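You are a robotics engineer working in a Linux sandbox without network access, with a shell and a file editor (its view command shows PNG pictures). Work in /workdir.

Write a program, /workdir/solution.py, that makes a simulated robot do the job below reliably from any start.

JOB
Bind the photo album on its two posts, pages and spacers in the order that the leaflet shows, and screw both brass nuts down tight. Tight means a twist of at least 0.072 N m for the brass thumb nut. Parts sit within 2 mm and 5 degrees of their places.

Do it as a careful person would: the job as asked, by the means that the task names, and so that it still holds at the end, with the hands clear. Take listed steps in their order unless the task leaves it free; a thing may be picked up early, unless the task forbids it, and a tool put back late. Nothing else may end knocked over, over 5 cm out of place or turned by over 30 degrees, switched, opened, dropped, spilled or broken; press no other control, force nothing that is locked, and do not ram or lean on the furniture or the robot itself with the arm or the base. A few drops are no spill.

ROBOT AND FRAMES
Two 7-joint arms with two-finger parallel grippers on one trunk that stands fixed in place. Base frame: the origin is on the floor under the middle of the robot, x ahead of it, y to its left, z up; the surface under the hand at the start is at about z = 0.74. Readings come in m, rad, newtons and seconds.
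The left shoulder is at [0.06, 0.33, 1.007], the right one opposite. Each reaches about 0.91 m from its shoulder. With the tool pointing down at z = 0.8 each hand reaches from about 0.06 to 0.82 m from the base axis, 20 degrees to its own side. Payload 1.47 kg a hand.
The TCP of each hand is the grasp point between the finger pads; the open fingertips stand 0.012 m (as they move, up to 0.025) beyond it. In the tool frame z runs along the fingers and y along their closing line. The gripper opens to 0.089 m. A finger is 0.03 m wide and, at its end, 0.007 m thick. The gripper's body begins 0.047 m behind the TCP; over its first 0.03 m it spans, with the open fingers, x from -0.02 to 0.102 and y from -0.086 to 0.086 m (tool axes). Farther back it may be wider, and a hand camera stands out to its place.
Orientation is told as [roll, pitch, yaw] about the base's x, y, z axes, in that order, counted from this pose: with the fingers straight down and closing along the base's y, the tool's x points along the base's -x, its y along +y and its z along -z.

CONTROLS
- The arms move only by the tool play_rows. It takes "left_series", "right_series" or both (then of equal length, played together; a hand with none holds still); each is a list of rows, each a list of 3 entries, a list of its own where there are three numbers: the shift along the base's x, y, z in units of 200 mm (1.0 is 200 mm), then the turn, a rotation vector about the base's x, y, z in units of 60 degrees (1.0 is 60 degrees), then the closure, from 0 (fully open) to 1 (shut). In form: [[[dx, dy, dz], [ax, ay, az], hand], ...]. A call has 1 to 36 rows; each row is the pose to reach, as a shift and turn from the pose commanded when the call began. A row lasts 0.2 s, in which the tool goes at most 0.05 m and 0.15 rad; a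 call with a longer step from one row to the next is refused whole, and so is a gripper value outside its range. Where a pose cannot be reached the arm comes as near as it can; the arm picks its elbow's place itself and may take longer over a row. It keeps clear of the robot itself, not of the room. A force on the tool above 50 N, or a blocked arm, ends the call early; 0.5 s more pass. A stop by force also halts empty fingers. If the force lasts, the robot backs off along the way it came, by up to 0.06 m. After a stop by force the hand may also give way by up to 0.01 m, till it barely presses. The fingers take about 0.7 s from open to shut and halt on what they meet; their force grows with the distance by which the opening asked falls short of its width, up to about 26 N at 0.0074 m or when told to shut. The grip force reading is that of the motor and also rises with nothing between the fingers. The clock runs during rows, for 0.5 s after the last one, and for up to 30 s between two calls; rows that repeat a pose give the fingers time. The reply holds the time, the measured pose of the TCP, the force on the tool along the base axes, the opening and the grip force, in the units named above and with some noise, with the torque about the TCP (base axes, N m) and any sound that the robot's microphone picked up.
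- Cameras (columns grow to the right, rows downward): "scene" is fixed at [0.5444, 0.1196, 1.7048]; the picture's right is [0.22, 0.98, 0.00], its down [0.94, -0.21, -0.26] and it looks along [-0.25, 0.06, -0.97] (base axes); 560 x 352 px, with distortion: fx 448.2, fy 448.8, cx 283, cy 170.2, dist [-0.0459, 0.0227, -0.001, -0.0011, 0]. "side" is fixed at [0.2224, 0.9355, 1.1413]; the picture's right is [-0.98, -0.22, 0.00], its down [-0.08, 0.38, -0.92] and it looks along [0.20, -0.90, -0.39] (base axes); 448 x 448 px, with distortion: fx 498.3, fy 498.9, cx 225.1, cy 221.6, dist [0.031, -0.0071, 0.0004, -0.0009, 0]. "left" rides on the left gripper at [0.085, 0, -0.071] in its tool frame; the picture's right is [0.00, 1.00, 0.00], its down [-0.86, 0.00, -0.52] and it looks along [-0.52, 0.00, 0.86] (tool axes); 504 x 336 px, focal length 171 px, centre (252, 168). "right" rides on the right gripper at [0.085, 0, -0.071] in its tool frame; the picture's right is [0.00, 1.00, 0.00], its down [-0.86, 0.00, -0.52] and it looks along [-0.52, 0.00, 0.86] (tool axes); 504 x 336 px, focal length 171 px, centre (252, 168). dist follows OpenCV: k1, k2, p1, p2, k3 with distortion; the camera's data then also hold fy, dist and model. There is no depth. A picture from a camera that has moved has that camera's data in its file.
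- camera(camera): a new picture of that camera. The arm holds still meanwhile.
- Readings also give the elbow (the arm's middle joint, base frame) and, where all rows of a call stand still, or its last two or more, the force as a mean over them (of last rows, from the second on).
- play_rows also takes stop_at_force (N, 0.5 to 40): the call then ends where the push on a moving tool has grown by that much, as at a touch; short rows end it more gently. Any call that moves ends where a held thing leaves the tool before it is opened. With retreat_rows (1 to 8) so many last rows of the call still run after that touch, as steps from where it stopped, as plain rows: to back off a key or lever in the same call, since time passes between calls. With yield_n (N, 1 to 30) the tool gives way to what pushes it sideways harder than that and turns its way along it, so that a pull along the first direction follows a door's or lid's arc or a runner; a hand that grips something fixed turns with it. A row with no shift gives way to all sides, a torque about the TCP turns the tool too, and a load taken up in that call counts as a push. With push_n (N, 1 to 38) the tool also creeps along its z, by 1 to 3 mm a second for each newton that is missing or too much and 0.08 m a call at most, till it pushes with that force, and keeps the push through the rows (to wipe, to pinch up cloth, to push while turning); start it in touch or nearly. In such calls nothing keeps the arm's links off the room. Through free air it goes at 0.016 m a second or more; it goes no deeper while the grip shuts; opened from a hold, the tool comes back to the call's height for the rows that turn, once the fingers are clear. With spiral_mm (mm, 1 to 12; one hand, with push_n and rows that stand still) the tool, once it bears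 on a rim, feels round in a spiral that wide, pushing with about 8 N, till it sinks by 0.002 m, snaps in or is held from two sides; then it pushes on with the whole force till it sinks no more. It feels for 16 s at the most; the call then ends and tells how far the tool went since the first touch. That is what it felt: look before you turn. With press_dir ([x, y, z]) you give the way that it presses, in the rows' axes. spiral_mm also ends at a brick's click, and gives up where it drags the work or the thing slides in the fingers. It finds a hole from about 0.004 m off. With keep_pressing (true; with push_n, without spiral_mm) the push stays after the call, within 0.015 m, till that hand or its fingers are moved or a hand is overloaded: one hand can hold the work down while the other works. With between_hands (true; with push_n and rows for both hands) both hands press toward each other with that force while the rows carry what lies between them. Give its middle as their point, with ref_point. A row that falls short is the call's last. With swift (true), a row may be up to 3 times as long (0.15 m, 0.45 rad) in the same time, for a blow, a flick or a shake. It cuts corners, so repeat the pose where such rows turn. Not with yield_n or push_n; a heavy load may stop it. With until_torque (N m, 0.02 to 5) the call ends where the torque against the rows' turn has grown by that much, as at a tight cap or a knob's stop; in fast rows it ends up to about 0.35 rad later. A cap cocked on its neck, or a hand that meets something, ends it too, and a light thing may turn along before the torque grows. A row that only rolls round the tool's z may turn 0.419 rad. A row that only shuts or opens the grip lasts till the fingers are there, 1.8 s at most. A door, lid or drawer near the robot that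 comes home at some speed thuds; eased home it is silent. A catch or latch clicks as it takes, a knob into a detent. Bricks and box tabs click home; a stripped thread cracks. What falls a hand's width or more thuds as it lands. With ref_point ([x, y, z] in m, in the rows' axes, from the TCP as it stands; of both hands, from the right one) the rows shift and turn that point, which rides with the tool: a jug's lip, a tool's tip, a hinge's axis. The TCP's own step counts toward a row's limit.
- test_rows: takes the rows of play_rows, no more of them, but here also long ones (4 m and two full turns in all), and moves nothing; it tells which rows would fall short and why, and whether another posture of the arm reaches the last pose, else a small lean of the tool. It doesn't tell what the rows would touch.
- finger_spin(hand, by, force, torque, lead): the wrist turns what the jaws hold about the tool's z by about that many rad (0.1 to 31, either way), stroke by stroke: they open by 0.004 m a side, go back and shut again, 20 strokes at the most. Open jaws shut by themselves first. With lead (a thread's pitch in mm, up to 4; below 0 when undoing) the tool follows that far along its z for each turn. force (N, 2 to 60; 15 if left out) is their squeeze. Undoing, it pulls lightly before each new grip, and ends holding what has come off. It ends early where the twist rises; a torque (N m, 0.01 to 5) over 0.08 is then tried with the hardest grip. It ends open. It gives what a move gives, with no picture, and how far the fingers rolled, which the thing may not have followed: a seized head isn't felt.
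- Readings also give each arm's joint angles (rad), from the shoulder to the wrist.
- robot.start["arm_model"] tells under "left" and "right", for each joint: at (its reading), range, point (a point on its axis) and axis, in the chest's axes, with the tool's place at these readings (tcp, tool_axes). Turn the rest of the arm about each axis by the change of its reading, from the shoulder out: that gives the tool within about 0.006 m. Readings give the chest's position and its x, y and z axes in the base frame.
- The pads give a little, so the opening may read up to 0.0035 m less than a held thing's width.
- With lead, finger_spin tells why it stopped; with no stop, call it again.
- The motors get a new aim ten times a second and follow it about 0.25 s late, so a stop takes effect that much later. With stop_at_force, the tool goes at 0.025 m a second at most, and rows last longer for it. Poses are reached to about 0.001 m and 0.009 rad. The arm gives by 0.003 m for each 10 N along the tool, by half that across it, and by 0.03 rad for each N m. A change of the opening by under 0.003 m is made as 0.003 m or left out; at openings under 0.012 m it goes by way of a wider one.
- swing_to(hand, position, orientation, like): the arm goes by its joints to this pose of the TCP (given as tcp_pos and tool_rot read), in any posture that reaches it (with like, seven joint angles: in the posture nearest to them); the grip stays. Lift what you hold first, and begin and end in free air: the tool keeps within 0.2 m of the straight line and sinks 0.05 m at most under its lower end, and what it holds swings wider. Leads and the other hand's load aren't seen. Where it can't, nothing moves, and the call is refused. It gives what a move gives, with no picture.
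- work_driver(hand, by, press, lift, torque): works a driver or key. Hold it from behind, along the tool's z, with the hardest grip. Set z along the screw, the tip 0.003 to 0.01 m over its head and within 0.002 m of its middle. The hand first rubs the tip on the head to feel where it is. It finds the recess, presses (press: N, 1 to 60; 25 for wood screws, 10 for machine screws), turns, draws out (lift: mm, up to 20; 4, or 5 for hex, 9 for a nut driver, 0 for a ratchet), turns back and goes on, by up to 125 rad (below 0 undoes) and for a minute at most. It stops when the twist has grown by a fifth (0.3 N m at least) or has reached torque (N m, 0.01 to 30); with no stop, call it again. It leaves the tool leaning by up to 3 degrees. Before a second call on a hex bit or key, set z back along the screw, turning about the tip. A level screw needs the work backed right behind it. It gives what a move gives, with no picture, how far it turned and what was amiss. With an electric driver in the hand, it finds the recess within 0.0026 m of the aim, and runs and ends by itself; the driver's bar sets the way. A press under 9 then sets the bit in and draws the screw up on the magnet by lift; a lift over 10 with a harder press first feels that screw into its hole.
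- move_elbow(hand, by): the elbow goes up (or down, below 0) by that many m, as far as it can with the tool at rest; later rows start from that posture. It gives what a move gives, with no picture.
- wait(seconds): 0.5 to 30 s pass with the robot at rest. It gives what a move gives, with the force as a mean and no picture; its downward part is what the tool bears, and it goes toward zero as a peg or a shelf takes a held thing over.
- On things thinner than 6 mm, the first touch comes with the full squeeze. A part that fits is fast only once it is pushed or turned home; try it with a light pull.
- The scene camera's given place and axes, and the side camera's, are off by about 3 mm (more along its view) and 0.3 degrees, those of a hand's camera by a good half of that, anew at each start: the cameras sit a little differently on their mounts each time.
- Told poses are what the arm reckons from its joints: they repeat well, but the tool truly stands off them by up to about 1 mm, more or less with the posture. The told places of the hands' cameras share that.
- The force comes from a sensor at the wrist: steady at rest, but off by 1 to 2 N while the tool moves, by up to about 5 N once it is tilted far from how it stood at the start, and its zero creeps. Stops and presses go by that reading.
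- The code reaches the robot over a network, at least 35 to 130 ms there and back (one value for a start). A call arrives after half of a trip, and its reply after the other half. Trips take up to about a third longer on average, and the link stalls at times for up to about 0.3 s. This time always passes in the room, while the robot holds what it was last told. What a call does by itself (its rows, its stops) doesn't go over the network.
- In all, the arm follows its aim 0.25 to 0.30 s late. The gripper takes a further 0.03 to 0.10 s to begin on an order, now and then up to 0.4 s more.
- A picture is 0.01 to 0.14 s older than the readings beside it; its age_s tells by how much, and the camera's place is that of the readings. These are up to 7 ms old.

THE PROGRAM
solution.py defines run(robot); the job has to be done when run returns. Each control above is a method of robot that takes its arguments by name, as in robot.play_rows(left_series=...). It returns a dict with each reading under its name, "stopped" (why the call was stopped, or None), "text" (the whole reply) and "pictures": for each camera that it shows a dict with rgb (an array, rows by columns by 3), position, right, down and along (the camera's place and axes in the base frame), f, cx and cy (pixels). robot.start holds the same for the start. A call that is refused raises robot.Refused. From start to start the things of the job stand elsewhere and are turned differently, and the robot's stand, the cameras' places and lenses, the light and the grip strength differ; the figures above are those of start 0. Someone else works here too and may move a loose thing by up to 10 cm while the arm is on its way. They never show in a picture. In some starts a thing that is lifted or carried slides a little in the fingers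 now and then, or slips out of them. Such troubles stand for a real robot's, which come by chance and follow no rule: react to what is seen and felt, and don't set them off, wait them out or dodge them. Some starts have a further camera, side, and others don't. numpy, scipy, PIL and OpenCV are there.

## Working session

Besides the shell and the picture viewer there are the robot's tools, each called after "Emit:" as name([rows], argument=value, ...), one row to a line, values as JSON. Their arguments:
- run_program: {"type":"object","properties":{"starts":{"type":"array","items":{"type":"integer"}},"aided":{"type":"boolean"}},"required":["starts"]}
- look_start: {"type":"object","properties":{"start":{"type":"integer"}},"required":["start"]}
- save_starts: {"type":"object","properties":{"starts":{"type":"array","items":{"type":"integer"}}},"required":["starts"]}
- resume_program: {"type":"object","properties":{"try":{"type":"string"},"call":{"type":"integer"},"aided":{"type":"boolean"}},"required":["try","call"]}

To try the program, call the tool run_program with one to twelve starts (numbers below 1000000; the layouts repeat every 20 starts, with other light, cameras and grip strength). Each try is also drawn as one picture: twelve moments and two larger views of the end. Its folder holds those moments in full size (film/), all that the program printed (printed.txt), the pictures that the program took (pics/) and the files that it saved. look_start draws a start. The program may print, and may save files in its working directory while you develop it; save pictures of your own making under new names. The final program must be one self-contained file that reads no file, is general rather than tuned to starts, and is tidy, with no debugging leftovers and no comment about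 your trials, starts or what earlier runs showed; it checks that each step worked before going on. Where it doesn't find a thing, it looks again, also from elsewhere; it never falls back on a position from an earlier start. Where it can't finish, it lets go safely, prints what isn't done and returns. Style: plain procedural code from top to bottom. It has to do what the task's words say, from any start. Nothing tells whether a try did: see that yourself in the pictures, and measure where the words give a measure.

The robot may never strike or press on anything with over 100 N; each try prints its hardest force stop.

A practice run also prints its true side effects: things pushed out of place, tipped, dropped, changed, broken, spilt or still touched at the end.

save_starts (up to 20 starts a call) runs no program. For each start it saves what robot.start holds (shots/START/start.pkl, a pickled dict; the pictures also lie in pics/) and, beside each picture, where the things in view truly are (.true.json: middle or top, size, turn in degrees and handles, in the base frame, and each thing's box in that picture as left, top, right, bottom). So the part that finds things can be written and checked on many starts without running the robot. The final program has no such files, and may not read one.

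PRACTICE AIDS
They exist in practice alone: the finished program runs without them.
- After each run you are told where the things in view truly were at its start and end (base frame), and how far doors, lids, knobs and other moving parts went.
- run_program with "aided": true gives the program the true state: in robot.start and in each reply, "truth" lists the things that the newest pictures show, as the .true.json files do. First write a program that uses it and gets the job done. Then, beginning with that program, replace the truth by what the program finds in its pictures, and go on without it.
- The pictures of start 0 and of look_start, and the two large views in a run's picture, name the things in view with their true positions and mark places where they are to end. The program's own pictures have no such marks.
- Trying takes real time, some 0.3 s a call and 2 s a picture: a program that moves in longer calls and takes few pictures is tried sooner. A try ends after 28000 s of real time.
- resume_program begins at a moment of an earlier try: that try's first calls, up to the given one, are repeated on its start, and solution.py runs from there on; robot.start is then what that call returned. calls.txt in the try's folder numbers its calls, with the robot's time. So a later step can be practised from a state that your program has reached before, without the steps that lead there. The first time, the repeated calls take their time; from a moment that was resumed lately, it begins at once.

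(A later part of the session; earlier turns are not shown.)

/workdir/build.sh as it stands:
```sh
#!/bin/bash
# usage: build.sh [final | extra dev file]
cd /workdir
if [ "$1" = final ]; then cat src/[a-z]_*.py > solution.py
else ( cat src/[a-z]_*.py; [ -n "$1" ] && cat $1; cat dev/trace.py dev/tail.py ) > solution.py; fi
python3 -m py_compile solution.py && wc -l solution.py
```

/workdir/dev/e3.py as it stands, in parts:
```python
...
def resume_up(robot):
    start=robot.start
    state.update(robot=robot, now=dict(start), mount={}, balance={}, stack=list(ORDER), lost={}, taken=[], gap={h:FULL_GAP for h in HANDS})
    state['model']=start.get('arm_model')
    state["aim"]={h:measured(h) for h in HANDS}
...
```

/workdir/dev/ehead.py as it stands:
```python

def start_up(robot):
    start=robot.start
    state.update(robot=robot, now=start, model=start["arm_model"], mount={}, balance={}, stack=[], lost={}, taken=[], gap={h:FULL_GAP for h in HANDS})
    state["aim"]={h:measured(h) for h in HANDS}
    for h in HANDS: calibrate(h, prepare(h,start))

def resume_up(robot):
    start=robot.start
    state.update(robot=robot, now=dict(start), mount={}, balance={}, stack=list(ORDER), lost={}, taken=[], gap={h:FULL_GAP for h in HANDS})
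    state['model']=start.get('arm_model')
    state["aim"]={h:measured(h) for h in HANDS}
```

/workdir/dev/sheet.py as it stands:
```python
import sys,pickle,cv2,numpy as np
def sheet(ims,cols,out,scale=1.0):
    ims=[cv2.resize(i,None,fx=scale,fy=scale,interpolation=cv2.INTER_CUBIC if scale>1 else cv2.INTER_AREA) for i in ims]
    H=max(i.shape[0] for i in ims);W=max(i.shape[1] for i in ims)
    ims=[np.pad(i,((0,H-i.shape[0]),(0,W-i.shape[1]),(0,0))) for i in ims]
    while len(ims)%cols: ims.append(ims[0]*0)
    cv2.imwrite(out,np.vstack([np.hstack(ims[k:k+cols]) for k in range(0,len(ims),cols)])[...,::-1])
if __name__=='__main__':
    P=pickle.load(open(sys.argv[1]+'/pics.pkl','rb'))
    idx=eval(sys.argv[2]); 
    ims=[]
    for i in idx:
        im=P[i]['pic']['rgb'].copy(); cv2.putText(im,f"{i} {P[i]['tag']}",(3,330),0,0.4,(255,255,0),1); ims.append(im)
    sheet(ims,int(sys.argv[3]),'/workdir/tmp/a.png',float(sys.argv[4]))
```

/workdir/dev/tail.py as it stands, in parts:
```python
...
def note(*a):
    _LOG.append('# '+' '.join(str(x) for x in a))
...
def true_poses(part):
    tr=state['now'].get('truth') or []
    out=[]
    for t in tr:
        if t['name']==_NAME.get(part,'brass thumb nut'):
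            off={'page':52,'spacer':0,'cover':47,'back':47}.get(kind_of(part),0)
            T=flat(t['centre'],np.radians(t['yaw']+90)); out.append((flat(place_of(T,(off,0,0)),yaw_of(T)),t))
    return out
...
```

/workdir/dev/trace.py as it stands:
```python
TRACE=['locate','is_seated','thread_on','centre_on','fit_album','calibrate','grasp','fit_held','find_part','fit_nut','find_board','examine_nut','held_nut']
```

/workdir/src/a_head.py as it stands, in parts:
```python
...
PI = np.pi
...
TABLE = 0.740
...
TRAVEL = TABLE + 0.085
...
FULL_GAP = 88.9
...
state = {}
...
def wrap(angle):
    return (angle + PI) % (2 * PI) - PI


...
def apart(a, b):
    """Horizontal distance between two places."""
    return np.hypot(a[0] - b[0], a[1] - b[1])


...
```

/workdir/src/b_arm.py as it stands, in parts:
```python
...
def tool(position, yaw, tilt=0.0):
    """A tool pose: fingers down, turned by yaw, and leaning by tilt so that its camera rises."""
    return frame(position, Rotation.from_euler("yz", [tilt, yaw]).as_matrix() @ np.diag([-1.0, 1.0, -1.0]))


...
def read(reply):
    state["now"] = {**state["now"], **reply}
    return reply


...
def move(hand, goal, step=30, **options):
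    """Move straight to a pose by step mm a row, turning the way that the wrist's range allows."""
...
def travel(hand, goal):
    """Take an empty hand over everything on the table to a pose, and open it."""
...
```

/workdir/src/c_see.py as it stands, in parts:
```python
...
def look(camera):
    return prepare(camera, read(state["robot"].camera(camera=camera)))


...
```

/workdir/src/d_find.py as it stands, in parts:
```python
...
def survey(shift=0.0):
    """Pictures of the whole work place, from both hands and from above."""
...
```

Emit:
resume_program(try="runs/015_start4", call=274, aided=true)

```text
start 4: the program ran to its end; ended at 453 s after 60 calls; force stops 0; side effects: al nut1 is still touched; picture: runs/016_start4/film.png
truly, at the start (base frame, m): album back middle [0.567, 0.129, 0.76], turned -54.0 degrees; lake page middle [0.603, 0.28, 0.759], turned -90.0 degrees; spacer strip middle [0.644, -0.026, 0.757], turned -91.0 degrees; poppies page middle [0.467, 0.39, 0.759], turned -90.0 degrees; spacer strip middle [0.589, -0.026, 0.757], turned -91.0 degrees; sunset page middle [0.603, 0.39, 0.759], turned -90.0 degrees; spacer strip middle [0.534, -0.025, 0.757], turned -91.0 degrees; daisies page middle [0.467, 0.28, 0.759], turned -90.0 degrees; album cover middle [0.598, -0.141, 0.756], turned -91.0 degrees; brass thumb nut middle [0.403, -0.121, 0.747], turned -81.0 degrees; brass thumb nut middle [0.475, -0.07, 0.754], turned -179.0 degrees; album cover board middle [0.554, -0.086, 0.748], turned -91.0 degrees; album page board middle [0.54, 0.335, 0.748], turned -90.0 degrees; cardboard base middle [0.55, -0.3, 0.745], turned 95.0 degrees; photo album leaflet middle [0.855, 0.218, 0.873], turned -103.0 degrees
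truly, at the end (base frame, m): album back middle [0.497, 0.126, 0.76], turned -94.0 degrees; lake page middle [0.492, 0.126, 0.749], turned -93.0 degrees; spacer strip middle [0.544, 0.123, 0.761], turned -94.0 degrees; poppies page middle [0.492, 0.126, 0.754], turned -93.0 degrees; spacer strip middle [0.544, 0.124, 0.75], turned -94.0 degrees; sunset page middle [0.492, 0.127, 0.76], turned -94.0 degrees; daisies page middle [0.492, 0.127, 0.765], turned -93.0 degrees; album cover middle [0.497, 0.127, 0.768], turned -94.0 degrees; brass thumb nut middle [0.403, -0.121, 0.747], turned -81.0 degrees; brass thumb nut middle [0.543, 0.106, 0.778], turned -21.0 degrees; album cover board middle [0.554, -0.086, 0.748], turned -91.0 degrees; album page board middle [0.54, 0.335, 0.748], turned -90.0 degrees; photo album leaflet middle [0.855, 0.218, 0.873], turned -103.0 degrees; cardboard base middle [0.55, -0.3, 0.745], turned 95.0 degrees
clock 453 cpu 0 pics 27
```

```bash
cd /workdir && cat runs/016_start4/log.txt | grep -v camera | cut -c1-250
```

```text
1 t407.4 play_rows rows  R p[540.8, 106.5, 800.2] r[-0.005, -0.005, 0.342] F[-0.5, 0.3, 0.3] T[-0.03, -0.06, 0.0] w24.0 g0.0 j3=0.29 j7=-2.60 E[0.0, 0.0, 0.0]
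2 t409.5 play_rows rows  R p[541.0, 106.0, 799.8] r[-0.005, -0.005, 1.218] F[-0.6, -0.1, 0.3] T[0.01, -0.08, 0.0] w24.0 g0.1 j3=1.62 j7=-3.06 E[0.2, -0.5, -0.4]
      > right hand out of reach, approached as far as the arm can: row 3 (row 3: joint 7 at its end (1 is at the shoulder); short by 0.0 m and 0.332 rad)
3 t410.6 play_rows rows  R p[540.9, 106.0, 799.8] r[-0.003, -0.005, 1.208] F[-0.4, 0.2, 0.5] T[0.01, -0.04, -0.01] w14.7 g27.7 j3=1.61 j7=-3.05 E[0.1, -0.5, -0.4]
['stopped', 'text', 'taken', 'truth', 'pictures']taken
# ([0.542, 0.107, 0.779], 116.0) -93.0 -151
5 t411.9 play_rows rows  R p[541.0, 106.0, 799.7] r[-0.003, -0.005, 1.21] F[-1.1, -0.8, 3.4] T[-0.01, -0.04, 0.0] w14.7 g28.1 j3=1.61 j7=-3.05 E[0.2, -0.5, 1.5]
6 t413.1 play_rows rows  R p[541.0, 106.1, 799.7] r[-0.003, -0.005, 1.21] F[-1.2, -1.1, 4.9] T[-0.04, -0.02, 0.0] w14.7 g27.7 j3=1.61 j7=-3.05 E[0.2, -0.4, 1.5]
7 t414.2 play_rows rows  R p[541.2, 106.3, 799.7] r[-0.004, -0.007, 1.209] F[-1.9, -2.0, 7.8] T[-0.05, -0.02, 0.01] w14.7 g27.9 j3=1.61 j7=-3.05 E[0.4, -0.2, 1.5]
8 t415.4 play_rows rows  R p[541.6, 106.5, 799.7] r[-0.004, -0.009, 1.209] F[-2.3, -2.8, 10.5] T[-0.07, 0.0, 0.0] w14.7 g27.8 j3=1.61 j7=-3.05 E[0.8, 0.0, 1.5]
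9 t416.8 play_rows rows  R p[541.6, 106.8, 799.6] r[-0.002, -0.006, 1.152] F[-1.0, -0.7, 10.2] T[-0.02, -0.02, 0.01] w14.7 g28.2 j3=1.61 j7=-3.00 E[0.8, 0.3, -0.6]
# ([0.543, 0.108, 0.779], 113.0) -93.0 -154
11 t418.2 play_rows rows  R p[541.6, 107.0, 799.6] r[-0.004, -0.007, 1.096] F[-1.1, -0.7, 10.2] T[-0.02, -0.04, 0.01] w14.7 g27.9 j3=1.60 j7=-2.94 E[0.8, 0.5, -0.6]
# ([0.543, 0.109, 0.779], 110.0) -92.0 -158
13 t419.7 play_rows rows  R p[541.6, 107.2, 799.4] r[0.002, -0.007, 1.031] F[-0.9, -0.8, 10.2] T[-0.03, -0.08, 0.01] w14.7 g28.1 j3=1.60 j7=-2.88 E[0.8, 0.7, -0.8]
# ([0.543, 0.109, 0.779], 107.0) -92.0 -161
15 t421.1 play_rows rows  R p[541.5, 107.4, 799.3] r[0.001, -0.01, 0.974] F[-1.6, -1.3, 10.1] T[-0.06, -0.09, 0.0] w14.7 g27.6 j3=1.60 j7=-2.82 E[0.7, 0.9, -0.9]
# ([0.543, 0.109, 0.779], 103.0) -92.0 -165
17 t422.6 play_rows rows  R p[541.4, 107.5, 799.3] r[0.002, -0.011, 0.918] F[-0.8, 0.7, 10.0] T[-0.02, -0.05, -0.01] w14.7 g28.3 j3=1.59 j7=-2.77 E[0.6, 1.0, -0.9]
# ([0.543, 0.109, 0.779], 100.0) -92.0 -168
19 t424.1 play_rows rows  R p[541.3, 107.5, 799.3] r[-0.001, -0.01, 0.853] F[-0.8, 0.9, 9.5] T[0.05, -0.04, 0.0] w14.7 g28.1 j3=1.61 j7=-2.70 E[0.5, 1.0, -0.9]
# ([0.543, 0.109, 0.779], 96.0) -92.0 -172
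21 t425.5 play_rows rows  R p[541.2, 107.4, 799.2] r[0.0, -0.011, 0.793] F[-0.7, 1.5, 9.8] T[-0.04, -0.06, 0.0] w14.7 g28.1 j3=1.61 j7=-2.64 E[0.4, 0.9, -1.0]
# ([0.543, 0.109, 0.779], 93.0) -92.0 -175
23 t427.0 play_rows rows  R p[541.1, 107.5, 799.2] r[-0.002, -0.009, 0.736] F[-0.2, 1.0, 9.5] T[0.03, -0.03, -0.01] w14.7 g27.5 j3=1.60 j7=-2.58 E[0.3, 1.0, -1.0]
# ([0.543, 0.109, 0.779], 90.0) -92.0 -178
25 t428.4 play_rows rows  R p[541.1, 107.4, 799.1] r[0.003, -0.011, 0.672] F[-0.7, 0.8, 9.6] T[-0.07, -0.13, -0.01] w14.7 g27.8 j3=1.60 j7=-2.52 E[0.3, 0.9, -1.1]
# ([0.543, 0.109, 0.779], 87.0) -92.0 179
27 t429.8 play_rows rows  R p[541.0, 107.7, 799.1] r[0.004, -0.01, 0.616] F[-0.7, 0.3, 9.3] T[0.04, -0.05, 0.0] w14.7 g28.2 j3=1.59 j7=-2.46 E[0.2, 1.2, -1.1]
# ([0.543, 0.108, 0.779], 83.0) -93.0 176
29 t431.3 play_rows rows  R p[541.0, 107.7, 799.1] r[0.004, -0.009, 0.553] F[-0.5, 1.3, 9.5] T[0.01, -0.06, -0.02] w14.7 g27.7 j3=1.61 j7=-2.40 E[0.2, 1.2, -1.1]
# ([0.543, 0.108, 0.779], 80.0) -93.0 173
31 t432.7 play_rows rows  R p[540.9, 107.7, 799.1] r[0.003, -0.009, 0.498] F[-0.4, 1.0, 9.4] T[0.03, -0.05, -0.01] w14.7 g27.7 j3=1.60 j7=-2.34 E[0.1, 1.2, -1.1]
# ([0.543, 0.108, 0.779], 77.0) -93.0 170
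33 t434.1 play_rows rows  R p[540.8, 107.7, 799.1] r[0.001, -0.009, 0.436] F[-0.4, 0.7, 9.6] T[0.05, -0.05, -0.01] w14.7 g28.3 j3=1.60 j7=-2.28 E[0.0, 1.2, -1.1]
# ([0.543, 0.108, 0.779], 73.0) -93.0 166
35 t435.6 play_rows rows  R p[540.8, 107.7, 799.0] r[0.005, -0.004, 0.37] F[-0.3, 0.8, 9.4] T[-0.01, -0.12, 0.0] w14.7 g28.0 j3=1.59 j7=-2.22 E[0.0, 1.2, -1.2]
# ([0.543, 0.108, 0.779], 70.0) -93.0 163
37 t437.0 play_rows rows  R p[540.7, 107.8, 799.0] r[0.004, -0.006, 0.31] F[-0.5, 0.7, 9.9] T[0.03, -0.04, 0.0] w14.7 g27.4 j3=1.59 j7=-2.15 E[-0.1, 1.3, -1.2]
# ([0.543, 0.108, 0.779], 66.0) -93.0 159
39 t438.5 play_rows rows  R p[540.6, 107.8, 799.0] r[0.002, -0.007, 0.253] F[-0.9, 1.3, 9.7] T[-0.01, -0.1, 0.0] w14.7 g28.2 j3=1.61 j7=-2.10 E[-0.2, 1.3, -1.2]
# ([0.543, 0.108, 0.779], 63.0) -93.0 156
41 t439.9 play_rows rows  R p[540.8, 108.0, 798.9] r[0.005, -0.002, 0.105] F[-1.6, 0.7, 9.7] T[0.0, -0.09, 0.01] w14.7 g27.9 j3=1.60 j7=-1.95 E[0.0, 1.5, -1.3]
# ([0.543, 0.108, 0.779], 55.0) -93.0 148
43 t441.4 play_rows rows  R p[540.7, 108.2, 798.9] r[0.004, -0.004, -0.042] F[-0.5, 1.1, 9.6] T[0.01, -0.05, -0.01] w14.7 g27.8 j3=1.59 j7=-1.80 E[-0.1, 1.7, -1.3]
# ([0.543, 0.108, 0.778], 46.0) -93.0 139
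45 t442.8 play_rows rows  R p[540.5, 108.3, 798.8] r[0.003, -0.005, -0.194] F[-1.6, 1.3, 9.5] T[-0.03, -0.05, -0.01] w14.7 g28.1 j3=1.60 j7=-1.65 E[-0.3, 1.8, -1.4]
# ([0.543, 0.107, 0.778], 38.0) -93.0 131
47 t444.2 play_rows rows  R p[540.6, 108.3, 798.7] r[0.007, -0.002, -0.349] F[-0.2, 0.9, 9.6] T[-0.03, -0.02, -0.02] w14.7 g28.1 j3=1.59 j7=-1.50 E[-0.2, 1.8, -1.5]
# ([0.543, 0.107, 0.778], 29.0) -93.0 122
49 t445.6 play_rows rows  R p[540.6, 108.5, 798.6] r[0.007, -0.005, -0.498] F[-0.4, 1.4, 9.3] T[0.0, -0.1, 0.0] w14.7 g27.6 j3=1.60 j7=-1.35 E[-0.2, 2.0, -1.6]
# ([0.543, 0.107, 0.778], 21.0) -93.0 114
51 t447.1 play_rows rows  R p[540.8, 108.6, 798.6] r[0.005, -0.002, -0.641] F[-0.1, 1.6, 9.3] T[-0.04, -0.11, -0.02] w14.7 g27.8 j3=1.59 j7=-1.21 E[0.0, 2.1, -1.6]
# ([0.543, 0.107, 0.778], 13.0) -93.0 106
53 t448.5 play_rows rows  R p[540.9, 108.3, 798.5] r[0.005, -0.002, -0.794] F[0.4, 2.8, 9.3] T[-0.01, -0.03, -0.02] w14.7 g28.2 j3=1.58 j7=-1.05 E[0.1, 1.8, -1.7]
# ([0.543, 0.106, 0.778], 4.0) -93.0 97
55 t450.0 play_rows rows  R p[541.0, 108.1, 798.5] r[0.005, 0.004, -0.948] F[0.5, 1.7, 7.7] T[0.01, -0.04, -0.01] w14.7 g27.5 j3=1.60 j7=-0.90 E[0.2, 1.6, -1.7]
# ([0.543, 0.106, 0.778], -5.0) -93.0 88
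57 t451.4 play_rows rows  R p[541.4, 107.9, 798.5] r[0.005, 0.002, -1.096] F[0.0, 1.7, 7.8] T[0.0, -0.07, -0.01] w14.7 g28.1 j3=1.59 j7=-0.75 E[0.6, 1.4, -1.7]
# ([0.543, 0.106, 0.778], -13.0) -93.0 80
59 t452.8 play_rows rows  R p[541.8, 107.8, 798.5] r[0.0, 0.002, -1.244] F[-0.3, 1.7, 8.1] T[-0.05, -0.09, 0.01] w14.7 g27.5 j3=1.58 j7=-0.61 E[1.0, 1.3, -1.7]
# ([0.543, 0.106, 0.778], -21.0) -94.0 73
```

Emit:
resume_program(try="runs/015_start4", call=275, aided=true)

```text
start 4: the program ran to its end; ended at 458 s after 60 calls; force stops 0; side effects: al cover is still touched; al nut1 is still touched; picture: runs/017_start4/film.png
truly, at the start (base frame, m): album back middle [0.567, 0.129, 0.76], turned -54.0 degrees; lake page middle [0.603, 0.28, 0.759], turned -90.0 degrees; spacer strip middle [0.644, -0.026, 0.757], turned -91.0 degrees; poppies page middle [0.467, 0.39, 0.759], turned -90.0 degrees; spacer strip middle [0.589, -0.026, 0.757], turned -91.0 degrees; sunset page middle [0.603, 0.39, 0.759], turned -90.0 degrees; spacer strip middle [0.534, -0.025, 0.757], turned -91.0 degrees; daisies page middle [0.467, 0.28, 0.759], turned -90.0 degrees; album cover middle [0.598, -0.141, 0.756], turned -91.0 degrees; brass thumb nut middle [0.403, -0.121, 0.747], turned -81.0 degrees; brass thumb nut middle [0.475, -0.07, 0.754], turned -179.0 degrees; album cover board middle [0.554, -0.086, 0.748], turned -91.0 degrees; album page board middle [0.54, 0.335, 0.748], turned -90.0 degrees; cardboard base middle [0.55, -0.3, 0.745], turned 95.0 degrees; photo album leaflet middle [0.855, 0.218, 0.873], turned -103.0 degrees
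truly, at the end (base frame, m): album back middle [0.514, 0.15, 0.76], turned -126.0 degrees; lake page middle [0.51, 0.152, 0.749], turned -126.0 degrees; spacer strip middle [0.552, 0.122, 0.761], turned -125.0 degrees; poppies page middle [0.51, 0.152, 0.754], turned -125.0 degrees; spacer strip middle [0.553, 0.122, 0.75], turned -125.0 degrees; sunset page middle [0.51, 0.153, 0.76], turned -125.0 degrees; spacer strip middle [0.552, 0.122, 0.755], turned -125.0 degrees; daisies page middle [0.51, 0.152, 0.765], turned -125.0 degrees; album cover middle [0.515, 0.15, 0.768], turned -126.0 degrees; brass thumb nut middle [0.403, -0.121, 0.747], turned -81.0 degrees; brass thumb nut middle [0.542, 0.108, 0.778], turned 146.0 degrees; album cover board middle [0.554, -0.086, 0.748], turned -91.0 degrees; album page board middle [0.54, 0.335, 0.748], turned -90.0 degrees; photo album leaflet middle [0.855, 0.218, 0.873], turned -103.0 degrees; cardboard base middle [0.55, -0.3, 0.745], turned 95.0 degrees
clock 458 cpu 0 pics 27
```

```bash
cd /workdir && cat runs/017_start4/log.txt | grep -v camera | cut -c1-250 | sed 's/play_rows rows//; s/E\[.*//' | paste - - | cut -c1-220
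```

```text
1 t412.2   R p[541.0, 106.3, 798.7] r[-0.005, -0.002, 1.459] F[-0.4, 0.6, 0.6] T[-0.09, -0.05, -0.01] w23.5 g0.2 j3=-0.67 j7=2.11 	2 t414.7   R p[541.7, 106.5, 798.1] r[-0.003, -0.003, -1.225] F[-0.6, 0.1, 0.2] T[-0.02, 
3 t415.7   R p[541.6, 106.8, 798.3] r[-0.003, -0.003, -1.225] F[-0.5, 0.4, 0.2] T[-0.06, -0.07, 0.02] w14.7 g27.6 j3=-0.01 j7=-1.18 	['stopped', 'text', 'taken', 'truth', 'pictures']taken
# ([0.542, 0.107, 0.778], -163.0) -94.0 -69	5 t417.0   R p[541.6, 106.8, 798.2] r[-0.003, -0.003, -1.225] F[-0.9, -0.1, 2.6] T[-0.06, -0.06, 0.02] w14.7 g27.9 j3=-0.01 j7=-1.18 
6 t418.1   R p[541.8, 106.9, 798.2] r[-0.003, -0.003, -1.225] F[-1.8, -0.9, 5.6] T[-0.1, -0.01, 0.02] w14.7 g27.9 j3=-0.01 j7=-1.18 	7 t419.3   R p[541.9, 107.2, 798.1] r[-0.003, -0.003, -1.225] F[-3.0, -1.8, 8.5] T[-0.1
8 t420.5   R p[542.2, 107.5, 798.0] r[0.0, -0.004, -1.225] F[-2.7, -2.8, 10.7] T[-0.11, 0.01, 0.03] w14.7 g27.8 j3=-0.01 j7=-1.18 	9 t421.9   R p[542.6, 107.5, 798.0] r[0.0, -0.003, -1.285] F[-2.1, -1.4, 10.5] T[-0.07, -
# ([0.543, 0.108, 0.778], -166.0) -94.0 -72	11 t423.3   R p[542.8, 107.7, 797.9] r[-0.002, -0.003, -1.346] F[-1.8, -1.3, 10.3] T[-0.09, -0.01, 0.04] w14.7 g27.4 j3=-0.03 j7=-1.07 
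# ([0.543, 0.109, 0.778], -168.0) -94.0 -74	13 t424.7   R p[543.0, 108.0, 797.6] r[0.0, -0.003, -1.402] F[-1.7, -1.5, 10.4] T[-0.09, 0.04, 0.01] w14.7 g28.1 j3=-0.04 j7=-1.02 
# ([0.543, 0.109, 0.778], -168.0) -94.0 -74	15 t426.2   R p[543.2, 108.0, 797.2] r[0.002, 0.0, -1.463] F[-1.4, 0.3, 9.6] T[-0.05, -0.06, 0.01] w14.7 g27.9 j3=-0.05 j7=-0.96 
# ([0.543, 0.109, 0.778], -169.0) -94.0 -75	17 t427.8   R p[543.1, 107.9, 796.9] r[0.003, 0.005, -1.527] F[0.3, 0.6, 7.7] T[-0.02, -0.03, 0.02] w14.7 g27.6 j3=-0.06 j7=-0.91 
# ([0.543, 0.109, 0.778], -169.0) -94.0 -75	19 t429.2   R p[543.3, 108.0, 796.7] r[-0.003, 0.0, -1.584] F[-1.2, -0.7, 8.7] T[-0.06, -0.09, 0.03] w14.7 g27.9 j3=-0.07 j7=-0.85 
# ([0.543, 0.109, 0.778], -169.0) -94.0 -75	21 t430.6   R p[543.1, 108.2, 796.4] r[-0.002, 0.0, -1.644] F[-0.6, 0.4, 8.6] T[-0.01, -0.1, 0.01] w14.7 g27.5 j3=-0.08 j7=-0.80 
# ([0.543, 0.109, 0.778], -169.0) -94.0 -75	23 t432.1   R p[543.1, 108.1, 796.2] r[-0.002, 0.003, -1.707] F[-1.0, 0.2, 8.4] T[0.01, -0.09, 0.01] w14.7 g28.4 j3=-0.09 j7=-0.74 
# ([0.544, 0.109, 0.778], -169.0) -94.0 -75	25 t433.5   R p[543.0, 108.1, 796.0] r[-0.004, -0.002, -1.763] F[0.4, 0.0, 7.1] T[-0.01, -0.13, 0.03] w14.7 g27.3 j3=-0.10 j7=-0.69 
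# ([0.543, 0.109, 0.778], -170.0) -94.0 -76	27 t435.0   R p[543.0, 108.1, 795.9] r[-0.003, 0.0, -1.821] F[-0.3, 1.3, 7.0] T[-0.03, -0.14, 0.03] w14.7 g28.3 j3=-0.11 j7=-0.64 
# ([0.543, 0.109, 0.778], -171.0) -94.0 -77	29 t436.4   R p[542.8, 108.2, 795.8] r[-0.005, -0.002, -1.885] F[-0.5, -0.4, 7.5] T[-0.05, -0.04, 0.05] w14.7 g27.7 j3=-0.12 j7=-0.58 
# ([0.543, 0.109, 0.778], -174.0) -94.0 -80	31 t437.9   R p[542.7, 108.2, 795.8] r[-0.004, 0.0, -1.939] F[-0.1, 1.1, 7.0] T[-0.04, -0.16, 0.06] w14.7 g28.1 j3=-0.13 j7=-0.53 
# ([0.543, 0.109, 0.778], -176.0) -95.0 -81	33 t439.3   R p[542.9, 108.0, 795.8] r[-0.003, 0.002, -2.005] F[0.2, 1.3, 7.0] T[-0.12, -0.06, 0.03] w14.7 g27.2 j3=-0.14 j7=-0.47 
# ([0.543, 0.109, 0.778], -179.0) -98.0 -81	35 t440.7   R p[543.1, 108.0, 795.8] r[-0.003, 0.003, -2.063] F[0.8, 0.7, 7.0] T[-0.12, -0.14, 0.03] w14.7 g27.9 j3=-0.15 j7=-0.42 
# ([0.544, 0.109, 0.778], 178.0) -101.0 -81	37 t442.2   R p[542.8, 108.2, 795.8] r[-0.004, 0.002, -2.124] F[0.3, 1.3, 6.9] T[-0.13, -0.12, 0.03] w14.7 g27.9 j3=-0.16 j7=-0.36 
# ([0.543, 0.109, 0.778], 175.0) -104.0 -81	39 t443.6   R p[542.6, 108.0, 795.8] r[-0.002, 0.003, -2.185] F[0.8, 0.6, 6.9] T[-0.08, -0.02, 0.05] w14.7 g27.9 j3=-0.17 j7=-0.30 
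# ([0.543, 0.109, 0.778], 172.0) -107.0 -81	41 t445.1   R p[543.3, 108.0, 795.8] r[-0.004, 0.0, -2.33] F[1.0, 1.1, 6.7] T[-0.06, -0.14, 0.01] w14.7 g28.0 j3=-0.19 j7=-0.17 
# ([0.544, 0.109, 0.778], 163.0) -115.0 -82	43 t446.5   R p[543.2, 108.0, 795.8] r[-0.002, 0.002, -2.48] F[0.9, 0.0, 6.8] T[-0.05, -0.08, 0.05] w14.7 g28.4 j3=-0.26 j7=-0.05 
# ([0.544, 0.109, 0.778], 155.0) -124.0 -81	45 t447.9   R p[543.5, 107.9, 795.9] r[-0.007, 0.002, -2.625] F[0.5, 0.3, 7.0] T[-0.11, -0.11, 0.09] w14.7 g28.1 j3=-0.28 j7=0.08 
# ([0.543, 0.108, 0.778], 152.0) -125.0 -83	47 t449.4   R p[543.5, 107.6, 795.9] r[-0.003, 0.002, -2.782] F[0.3, -0.1, 7.0] T[-0.03, -0.1, 0.1] w14.7 g27.7 j3=-0.31 j7=0.23 
# ([0.543, 0.108, 0.778], 152.0) -125.0 -83	49 t450.8   R p[544.0, 107.2, 796.1] r[-0.01, 0.002, -2.929] F[0.8, 0.3, 6.9] T[-0.12, -0.09, 0.03] w14.7 g28.2 j3=-0.33 j7=0.36 
# ([0.543, 0.108, 0.778], 152.0) -125.0 -83	51 t452.2   R p[543.5, 107.0, 796.0] r[-0.005, 0.002, -3.084] F[-0.6, -1.7, 7.8] T[-0.1, -0.09, 0.05] w14.3 g27.6 j3=-0.36 j7=0.50 
# ([0.542, 0.108, 0.778], 151.0) -125.0 -84	53 t453.7   R p[544.4, 106.6, 796.0] r[-0.009, 0.007, 3.051] F[1.5, -1.2, 7.6] T[-0.1, -0.04, 0.05] w14.7 g27.5 j3=-0.38 j7=0.64 
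# ([0.542, 0.108, 0.778], 151.0) -125.0 -84	55 t455.3   R p[544.6, 106.1, 796.1] r[-0.01, 0.004, 2.902] F[1.2, -1.6, 7.7] T[-0.14, -0.08, 0.12] w14.7 g27.6 j3=-0.41 j7=0.78 
# ([0.542, 0.107, 0.778], 151.0) -126.0 -83	57 t456.7   R p[545.0, 105.5, 796.2] r[-0.008, 0.002, 2.752] F[-0.6, -3.0, 8.1] T[-0.17, -0.12, 0.16] w14.7 g28.2 j3=-0.43 j7=0.91 
# ([0.542, 0.108, 0.778], 148.0) -126.0 -86	59 t458.2   R p[544.9, 105.0, 796.1] r[-0.005, -0.002, 2.602] F[0.9, -1.5, 5.4] T[-0.3, -0.02, 0.08] w14.7 g27.9 j3=-0.45 j7=1.05 
# ([0.542, 0.108, 0.778], 146.0) -126.0 -88	
```

```bash
cd /workdir && cat > dev/e3b.py <<'E'
def rows(h,L,**o):
    c=float(np.clip(1-state['gap'][h]/FULL_GAP,0,1))
    return read(state['robot'].play_rows(**{h+'_series':[[[d[0]/200,d[1]/200,d[2]/200],[0,0,-a/(PI/3)],c] for d,a in L]},**o))
def tell():
    look('right'); n=[(t[1]['centre'],t[1]['yaw']) for t in true_poses('nut') if t[1]['tilt']<10][0]; b=true_poses('back')[0][1]['yaw']
    note(n,b,round(np.degrees(wrap(np.radians(n[1]-b)))))
def run(robot):
    resume_up(robot)
    h='right'
    for tq in (0.08,0.1,0.1,0.12,0.15,0.2,0.3):
        r=read(robot.finger_spin(hand=h,by=3.0,force=15,lead=0.8,torque=tq)); note(r['text'][:300].replace('\n',' | ')); tell()
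    note(list(r))
E
cat dev/ehead.py dev/e3b.py > dev/e3.py; ./build.sh dev/e3.py
```

```text
928 solution.py
```

Emit:
resume_program(try="runs/013_start4", call=250, aided=true)

```text
start 4: the program ran to its end; ended at 607 s after 14 calls; force stops 0; side effects: none; picture: runs/018_start4/film.png
truly, at the start (base frame, m): album back middle [0.567, 0.129, 0.76], turned -54.0 degrees; lake page middle [0.603, 0.28, 0.759], turned -90.0 degrees; spacer strip middle [0.644, -0.026, 0.757], turned -91.0 degrees; poppies page middle [0.467, 0.39, 0.759], turned -90.0 degrees; spacer strip middle [0.589, -0.026, 0.757], turned -91.0 degrees; sunset page middle [0.603, 0.39, 0.759], turned -90.0 degrees; spacer strip middle [0.534, -0.025, 0.757], turned -91.0 degrees; daisies page middle [0.467, 0.28, 0.759], turned -90.0 degrees; album cover middle [0.598, -0.141, 0.756], turned -91.0 degrees; brass thumb nut middle [0.403, -0.121, 0.747], turned -81.0 degrees; brass thumb nut middle [0.475, -0.07, 0.754], turned -179.0 degrees; album cover board middle [0.554, -0.086, 0.748], turned -91.0 degrees; album page board middle [0.54, 0.335, 0.748], turned -90.0 degrees; cardboard base middle [0.55, -0.3, 0.745], turned 95.0 degrees; photo album leaflet middle [0.855, 0.218, 0.873], turned -103.0 degrees
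truly, at the end (base frame, m): album back middle [0.523, 0.142, 0.76], turned -141.0 degrees; lake page middle [0.519, 0.144, 0.749], turned -140.0 degrees; spacer strip middle [0.553, 0.105, 0.761], turned -141.0 degrees; poppies page middle [0.519, 0.144, 0.754], turned -140.0 degrees; spacer strip middle [0.553, 0.105, 0.75], turned -140.0 degrees; sunset page middle [0.52, 0.145, 0.76], turned -141.0 degrees; spacer strip middle [0.552, 0.104, 0.755], turned -140.0 degrees; daisies page middle [0.52, 0.145, 0.765], turned -140.0 degrees; album cover middle [0.524, 0.142, 0.768], turned -142.0 degrees; brass thumb nut middle [0.403, -0.121, 0.747], turned -81.0 degrees; brass thumb nut middle [0.538, 0.094, 0.778], turned 112.0 degrees; album cover board middle [0.554, -0.086, 0.748], turned -91.0 degrees; album page board middle [0.54, 0.336, 0.748], turned -90.0 degrees; photo album leaflet middle [0.855, 0.218, 0.873], turned -103.0 degrees; cardboard base middle [0.55, -0.3, 0.745], turned 95.0 degrees
clock 606 cpu 0 pics 7
```

```bash
cd /workdir && cat runs/018_start4/log.txt | grep -v camera | cut -c1-350
```

```text
1 t512.6 finger_spin  {'by': 3.0, 'force': 15, 'lead': 0.8, 'torque': 0.08} R p[538.1, 104.5, 800.5] r[0.003, -0.016, 2.967] F[-0.2, 0.5, 0.6] T[-0.08, -0.03, -0.01] w22.4 g0.0 j3=0.04 j7=0.92 STOP:the twist at the wrist rose to the torque asked for
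      > fingers rolled: 0.14
      > strokes: 2
# clock: 512.6 | left_tcp_pos: [0.3995, 0.5004, 0.9104] | left_tool_rot: [-0.004, -0.002, 3.14] | left_ft_force: [0.1, -0.3, -0.2] | left_mean force: [-0.06, -0.3, -0.17] | left_wrist_torque: [0.04, 0.0, 0.01] | left_width: 0.0889 | left_grasp_force: 0.1 | left_joint angles: [-0.086, -0.244, -0.367, 2.452, -0.115, 0.
['stopped', 'text', 'taken', 'truth', 'pictures']taken
# ([0.538, 0.105, 0.778], 148.0) -124.0 -88
3 t524.5 finger_spin  {'by': 3.0, 'force': 15, 'lead': 0.8, 'torque': 0.1} R p[537.9, 104.1, 800.4] r[0.005, -0.018, 2.719] F[-0.2, 0.3, 0.6] T[-0.03, -0.02, 0.0] w22.9 g0.1 j3=-0.01 j7=1.15 STOP:the twist at the wrist rose to the torque asked for
      > fingers rolled: 0.14
      > strokes: 2
# clock: 524.5 | left_tcp_pos: [0.3995, 0.5004, 0.9104] | left_tool_rot: [-0.004, -0.002, 3.14] | left_ft_force: [-0.1, -0.4, 0.0] | left_mean force: [-0.08, -0.31, -0.18] | left_wrist_torque: [0.05, -0.02, 0.01] | left_width: 0.0889 | left_grasp_force: 0.1 | left_joint angles: [-0.086, -0.244, -0.367, 2.452, -0.115,
# ([0.537, 0.105, 0.778], 140.0) -125.0 -95
5 t535.5 finger_spin  {'by': 3.0, 'force': 15, 'lead': 0.8, 'torque': 0.1} R p[538.0, 104.0, 800.2] r[0.009, -0.017, 2.529] F[-0.4, 0.4, 0.9] T[-0.05, -0.05, 0.0] w22.9 g0.0 j3=-0.04 j7=1.32 STOP:the twist at the wrist rose to the torque asked for
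      > fingers rolled: 0.035
      > strokes: 2
# clock: 535.5 | left_tcp_pos: [0.3995, 0.5004, 0.9105] | left_tool_rot: [-0.004, -0.002, 3.14] | left_ft_force: [-0.5, -0.1, -0.3] | left_mean force: [-0.12, -0.29, -0.29] | left_wrist_torque: [0.0, -0.09, 0.01] | left_width: 0.0889 | left_grasp_force: 0.1 | left_joint angles: [-0.086, -0.244, -0.367, 2.452, -0.115,
# ([0.537, 0.105, 0.778], 138.0) -125.0 -97
7 t548.6 finger_spin  {'by': 3.0, 'force': 15, 'lead': 0.8, 'torque': 0.12} R p[537.9, 104.0, 800.3] r[0.014, -0.014, 1.943] F[-0.1, -0.1, 0.5] T[0.03, -0.01, -0.01] w23.5 g0.1 j3=-0.15 j7=1.85 STOP:the twist at the wrist rose to the torque asked for
      > fingers rolled: 0.454
      > strokes: 2
# clock: 548.6 | left_tcp_pos: [0.3995, 0.5004, 0.9105] | left_tool_rot: [-0.004, -0.002, 3.14] | left_ft_force: [-0.1, -0.4, -0.1] | left_mean force: [-0.21, -0.33, -0.25] | left_wrist_torque: [0.06, -0.03, 0.01] | left_width: 0.0889 | left_grasp_force: 0.1 | left_joint angles: [-0.086, -0.244, -0.367, 2.452, -0.115
# ([0.538, 0.105, 0.778], 135.0) -127.0 -98
9 t560.3 finger_spin  {'by': 3.0, 'force': 15, 'lead': 0.8, 'torque': 0.15} R p[538.3, 103.7, 800.2] r[0.014, -0.014, 1.685] F[-0.4, 0.3, 0.8] T[-0.03, -0.06, 0.0] w22.9 g0.2 j3=-0.20 j7=2.08 STOP:the twist at the wrist rose to the torque asked for
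      > fingers rolled: 0.14
      > strokes: 2
# clock: 560.3 | left_tcp_pos: [0.3995, 0.5004, 0.9105] | left_tool_rot: [-0.004, -0.002, 3.14] | left_ft_force: [-0.3, -0.3, -0.1] | left_mean force: [0.01, -0.46, -0.16] | left_wrist_torque: [0.04, -0.06, 0.01] | left_width: 0.0889 | left_grasp_force: 0.1 | left_joint angles: [-0.086, -0.244, -0.367, 2.452, -0.115,
# ([0.538, 0.104, 0.778], 135.0) -126.0 -99
11 t583.5 finger_spin  {'by': 3.0, 'force': 15, 'lead': 0.8, 'torque': 0.2} R p[536.3, 103.0, 800.5] r[0.009, -0.018, 1.829] F[-0.3, -0.1, 0.9] T[0.03, -0.04, -0.01] w23.5 g0.1 j3=-0.16 j7=1.95
      > fingers rolled: 3.002
      > strokes: 3
# clock: 583.5 | left_tcp_pos: [0.3995, 0.5004, 0.9105] | left_tool_rot: [-0.004, -0.002, 3.14] | left_ft_force: [-0.6, -0.4, -0.2] | left_mean force: [-0.53, -0.54, -0.17] | left_wrist_torque: [0.05, -0.1, 0.01] | left_width: 0.0889 | left_grasp_force: 0.0 | left_joint angles: [-0.086, -0.244, -0.367, 2.452, -0.115,
# ([0.538, 0.098, 0.778], 121.0) -135.0 -104
13 t606.5 finger_spin  {'by': 3.0, 'force': 15, 'lead': 0.8, 'torque': 0.3} R p[534.6, 100.7, 800.2] r[0.004, -0.021, 1.96] F[-0.1, 0.2, 0.6] T[-0.02, -0.02, 0.0] w22.9 g0.1 j3=-0.13 j7=1.83
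      > fingers rolled: 3.002
      > strokes: 3
# clock: 606.5 | left_tcp_pos: [0.3995, 0.5004, 0.9105] | left_tool_rot: [-0.004, -0.002, 3.14] | left_ft_force: [-0.2, -0.4, -0.1] | left_mean force: [-0.12, -0.52, -0.14] | left_wrist_torque: [0.05, -0.05, 0.0] | left_width: 0.0889 | left_grasp_force: 0.0 | left_joint angles: [-0.087, -0.244, -0.365, 2.452, -0.115,
# ([0.538, 0.094, 0.778], 112.0) -141.0 -107
# ['stopped', 'text', 'clock', 'left_tcp_pos', 'left_tool_rot', 'left_ft_force', 'left_mean force', 'left_wrist_torque', 'left_width', 'left_grasp_force', 'left_joint angles', 'left_elbow', 'right_tcp_pos', 'right_tool_rot', 'right_ft_force', 'right_mean force', 'right_wrist_torque', 'right_width', 'right_grasp_force', 'right_joint angles', 'right_
```

```bash
cd /workdir && python3 dev/sheet.py runs/011_start1 "[0,1,2]" 2 1.6
```

```text
(no output)
```

View /workdir/tmp/a.png

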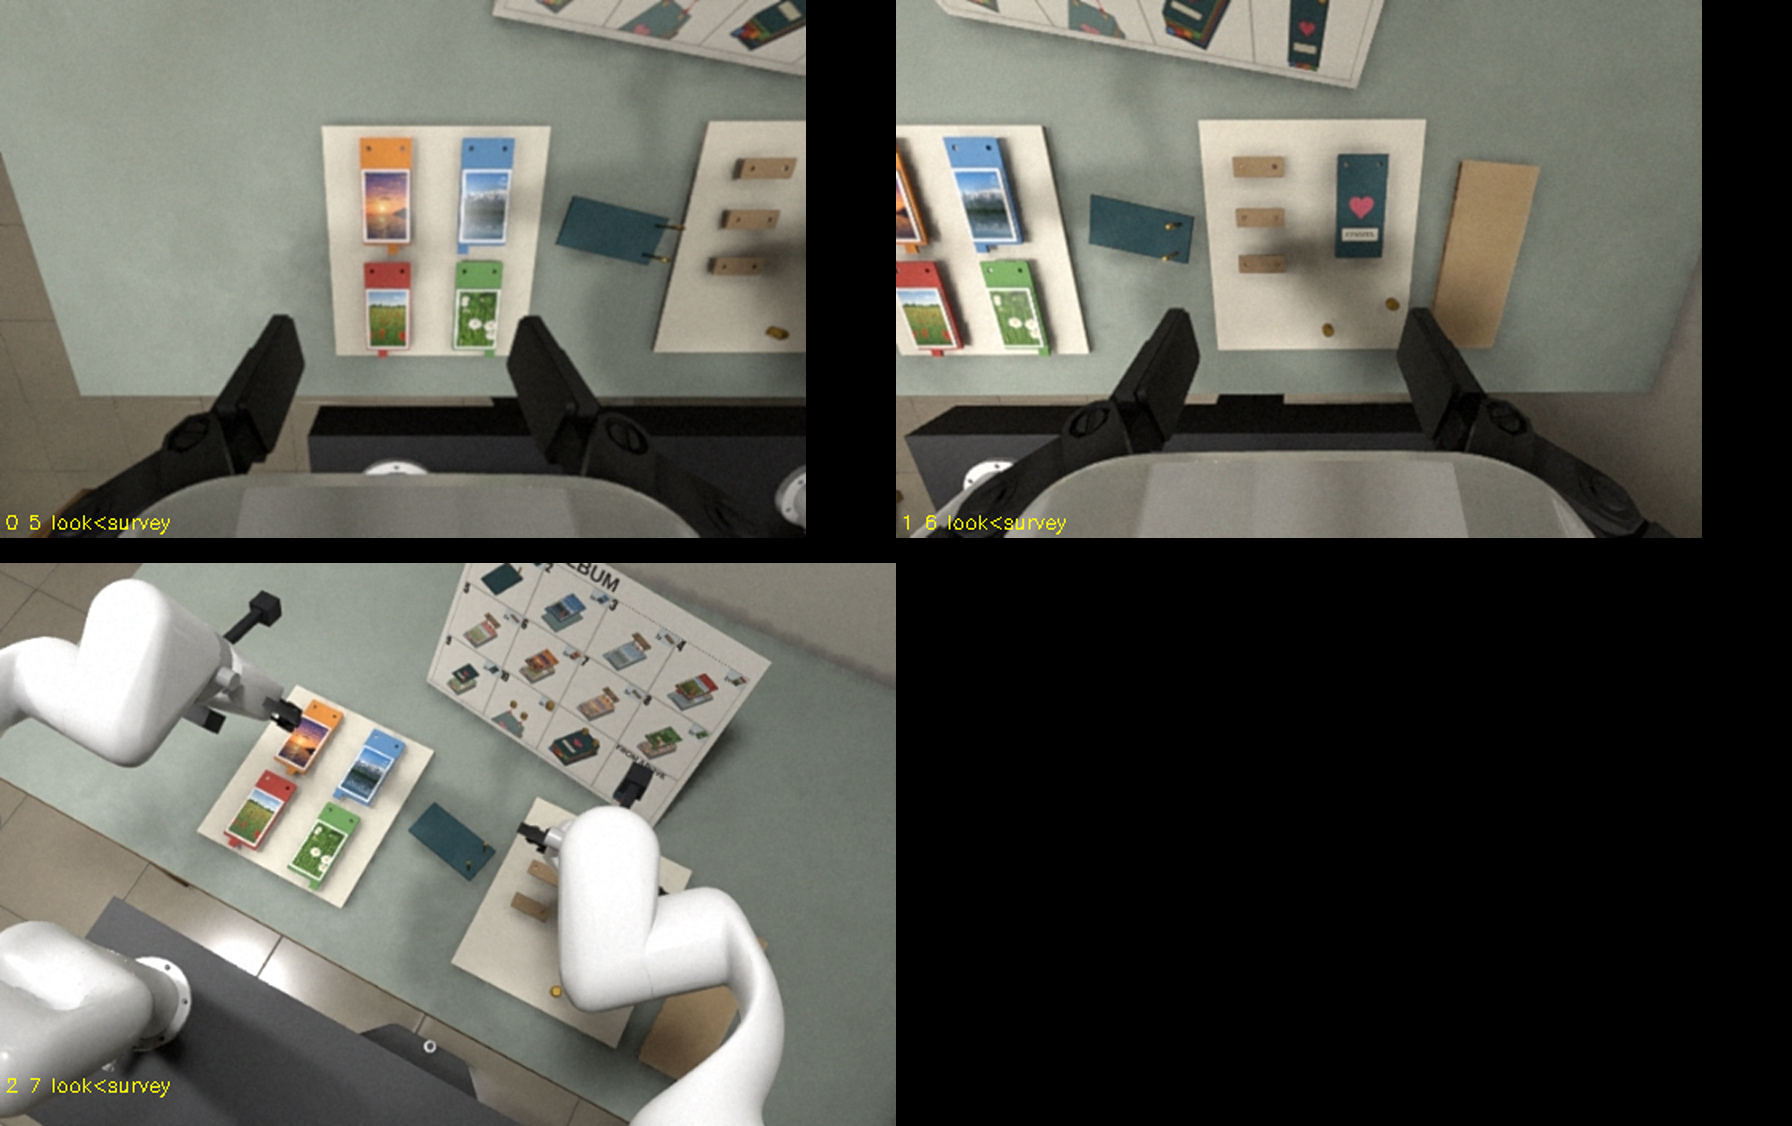

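```bash
cd /workdir && cat > dev/e4b.py <<'E'
def run(robot):
    start_up(robot)
    survey()
    nuts=[t[1] for t in true_poses('nut')]
    h='right'
    for i in range(len(nuts)):
        n=np.array(nuts[i]['centre'])
        travel(h,tool([n[0]-0.06,n[1],TRAVEL+0.015],PI)); look(h)
        n=np.array(min([t[1]['centre'] for t in true_poses('nut')],key=lambda c:apart(c,n)))
        for yaw,x in ((PI,-0.075),(PI,-0.01),(PI+1.3,-0.01),(PI-1.3,-0.01)):
            d=np.array([-np.cos(yaw),-np.sin(yaw),0])
            move(h,tool([*(n+x*d)[:2],TABLE+0.068],yaw)); look(h)
E
cat dev/ehead.py dev/e4b.py > dev/e4.py; ./build.sh dev/e4.py
```

```text
928 solution.py
```

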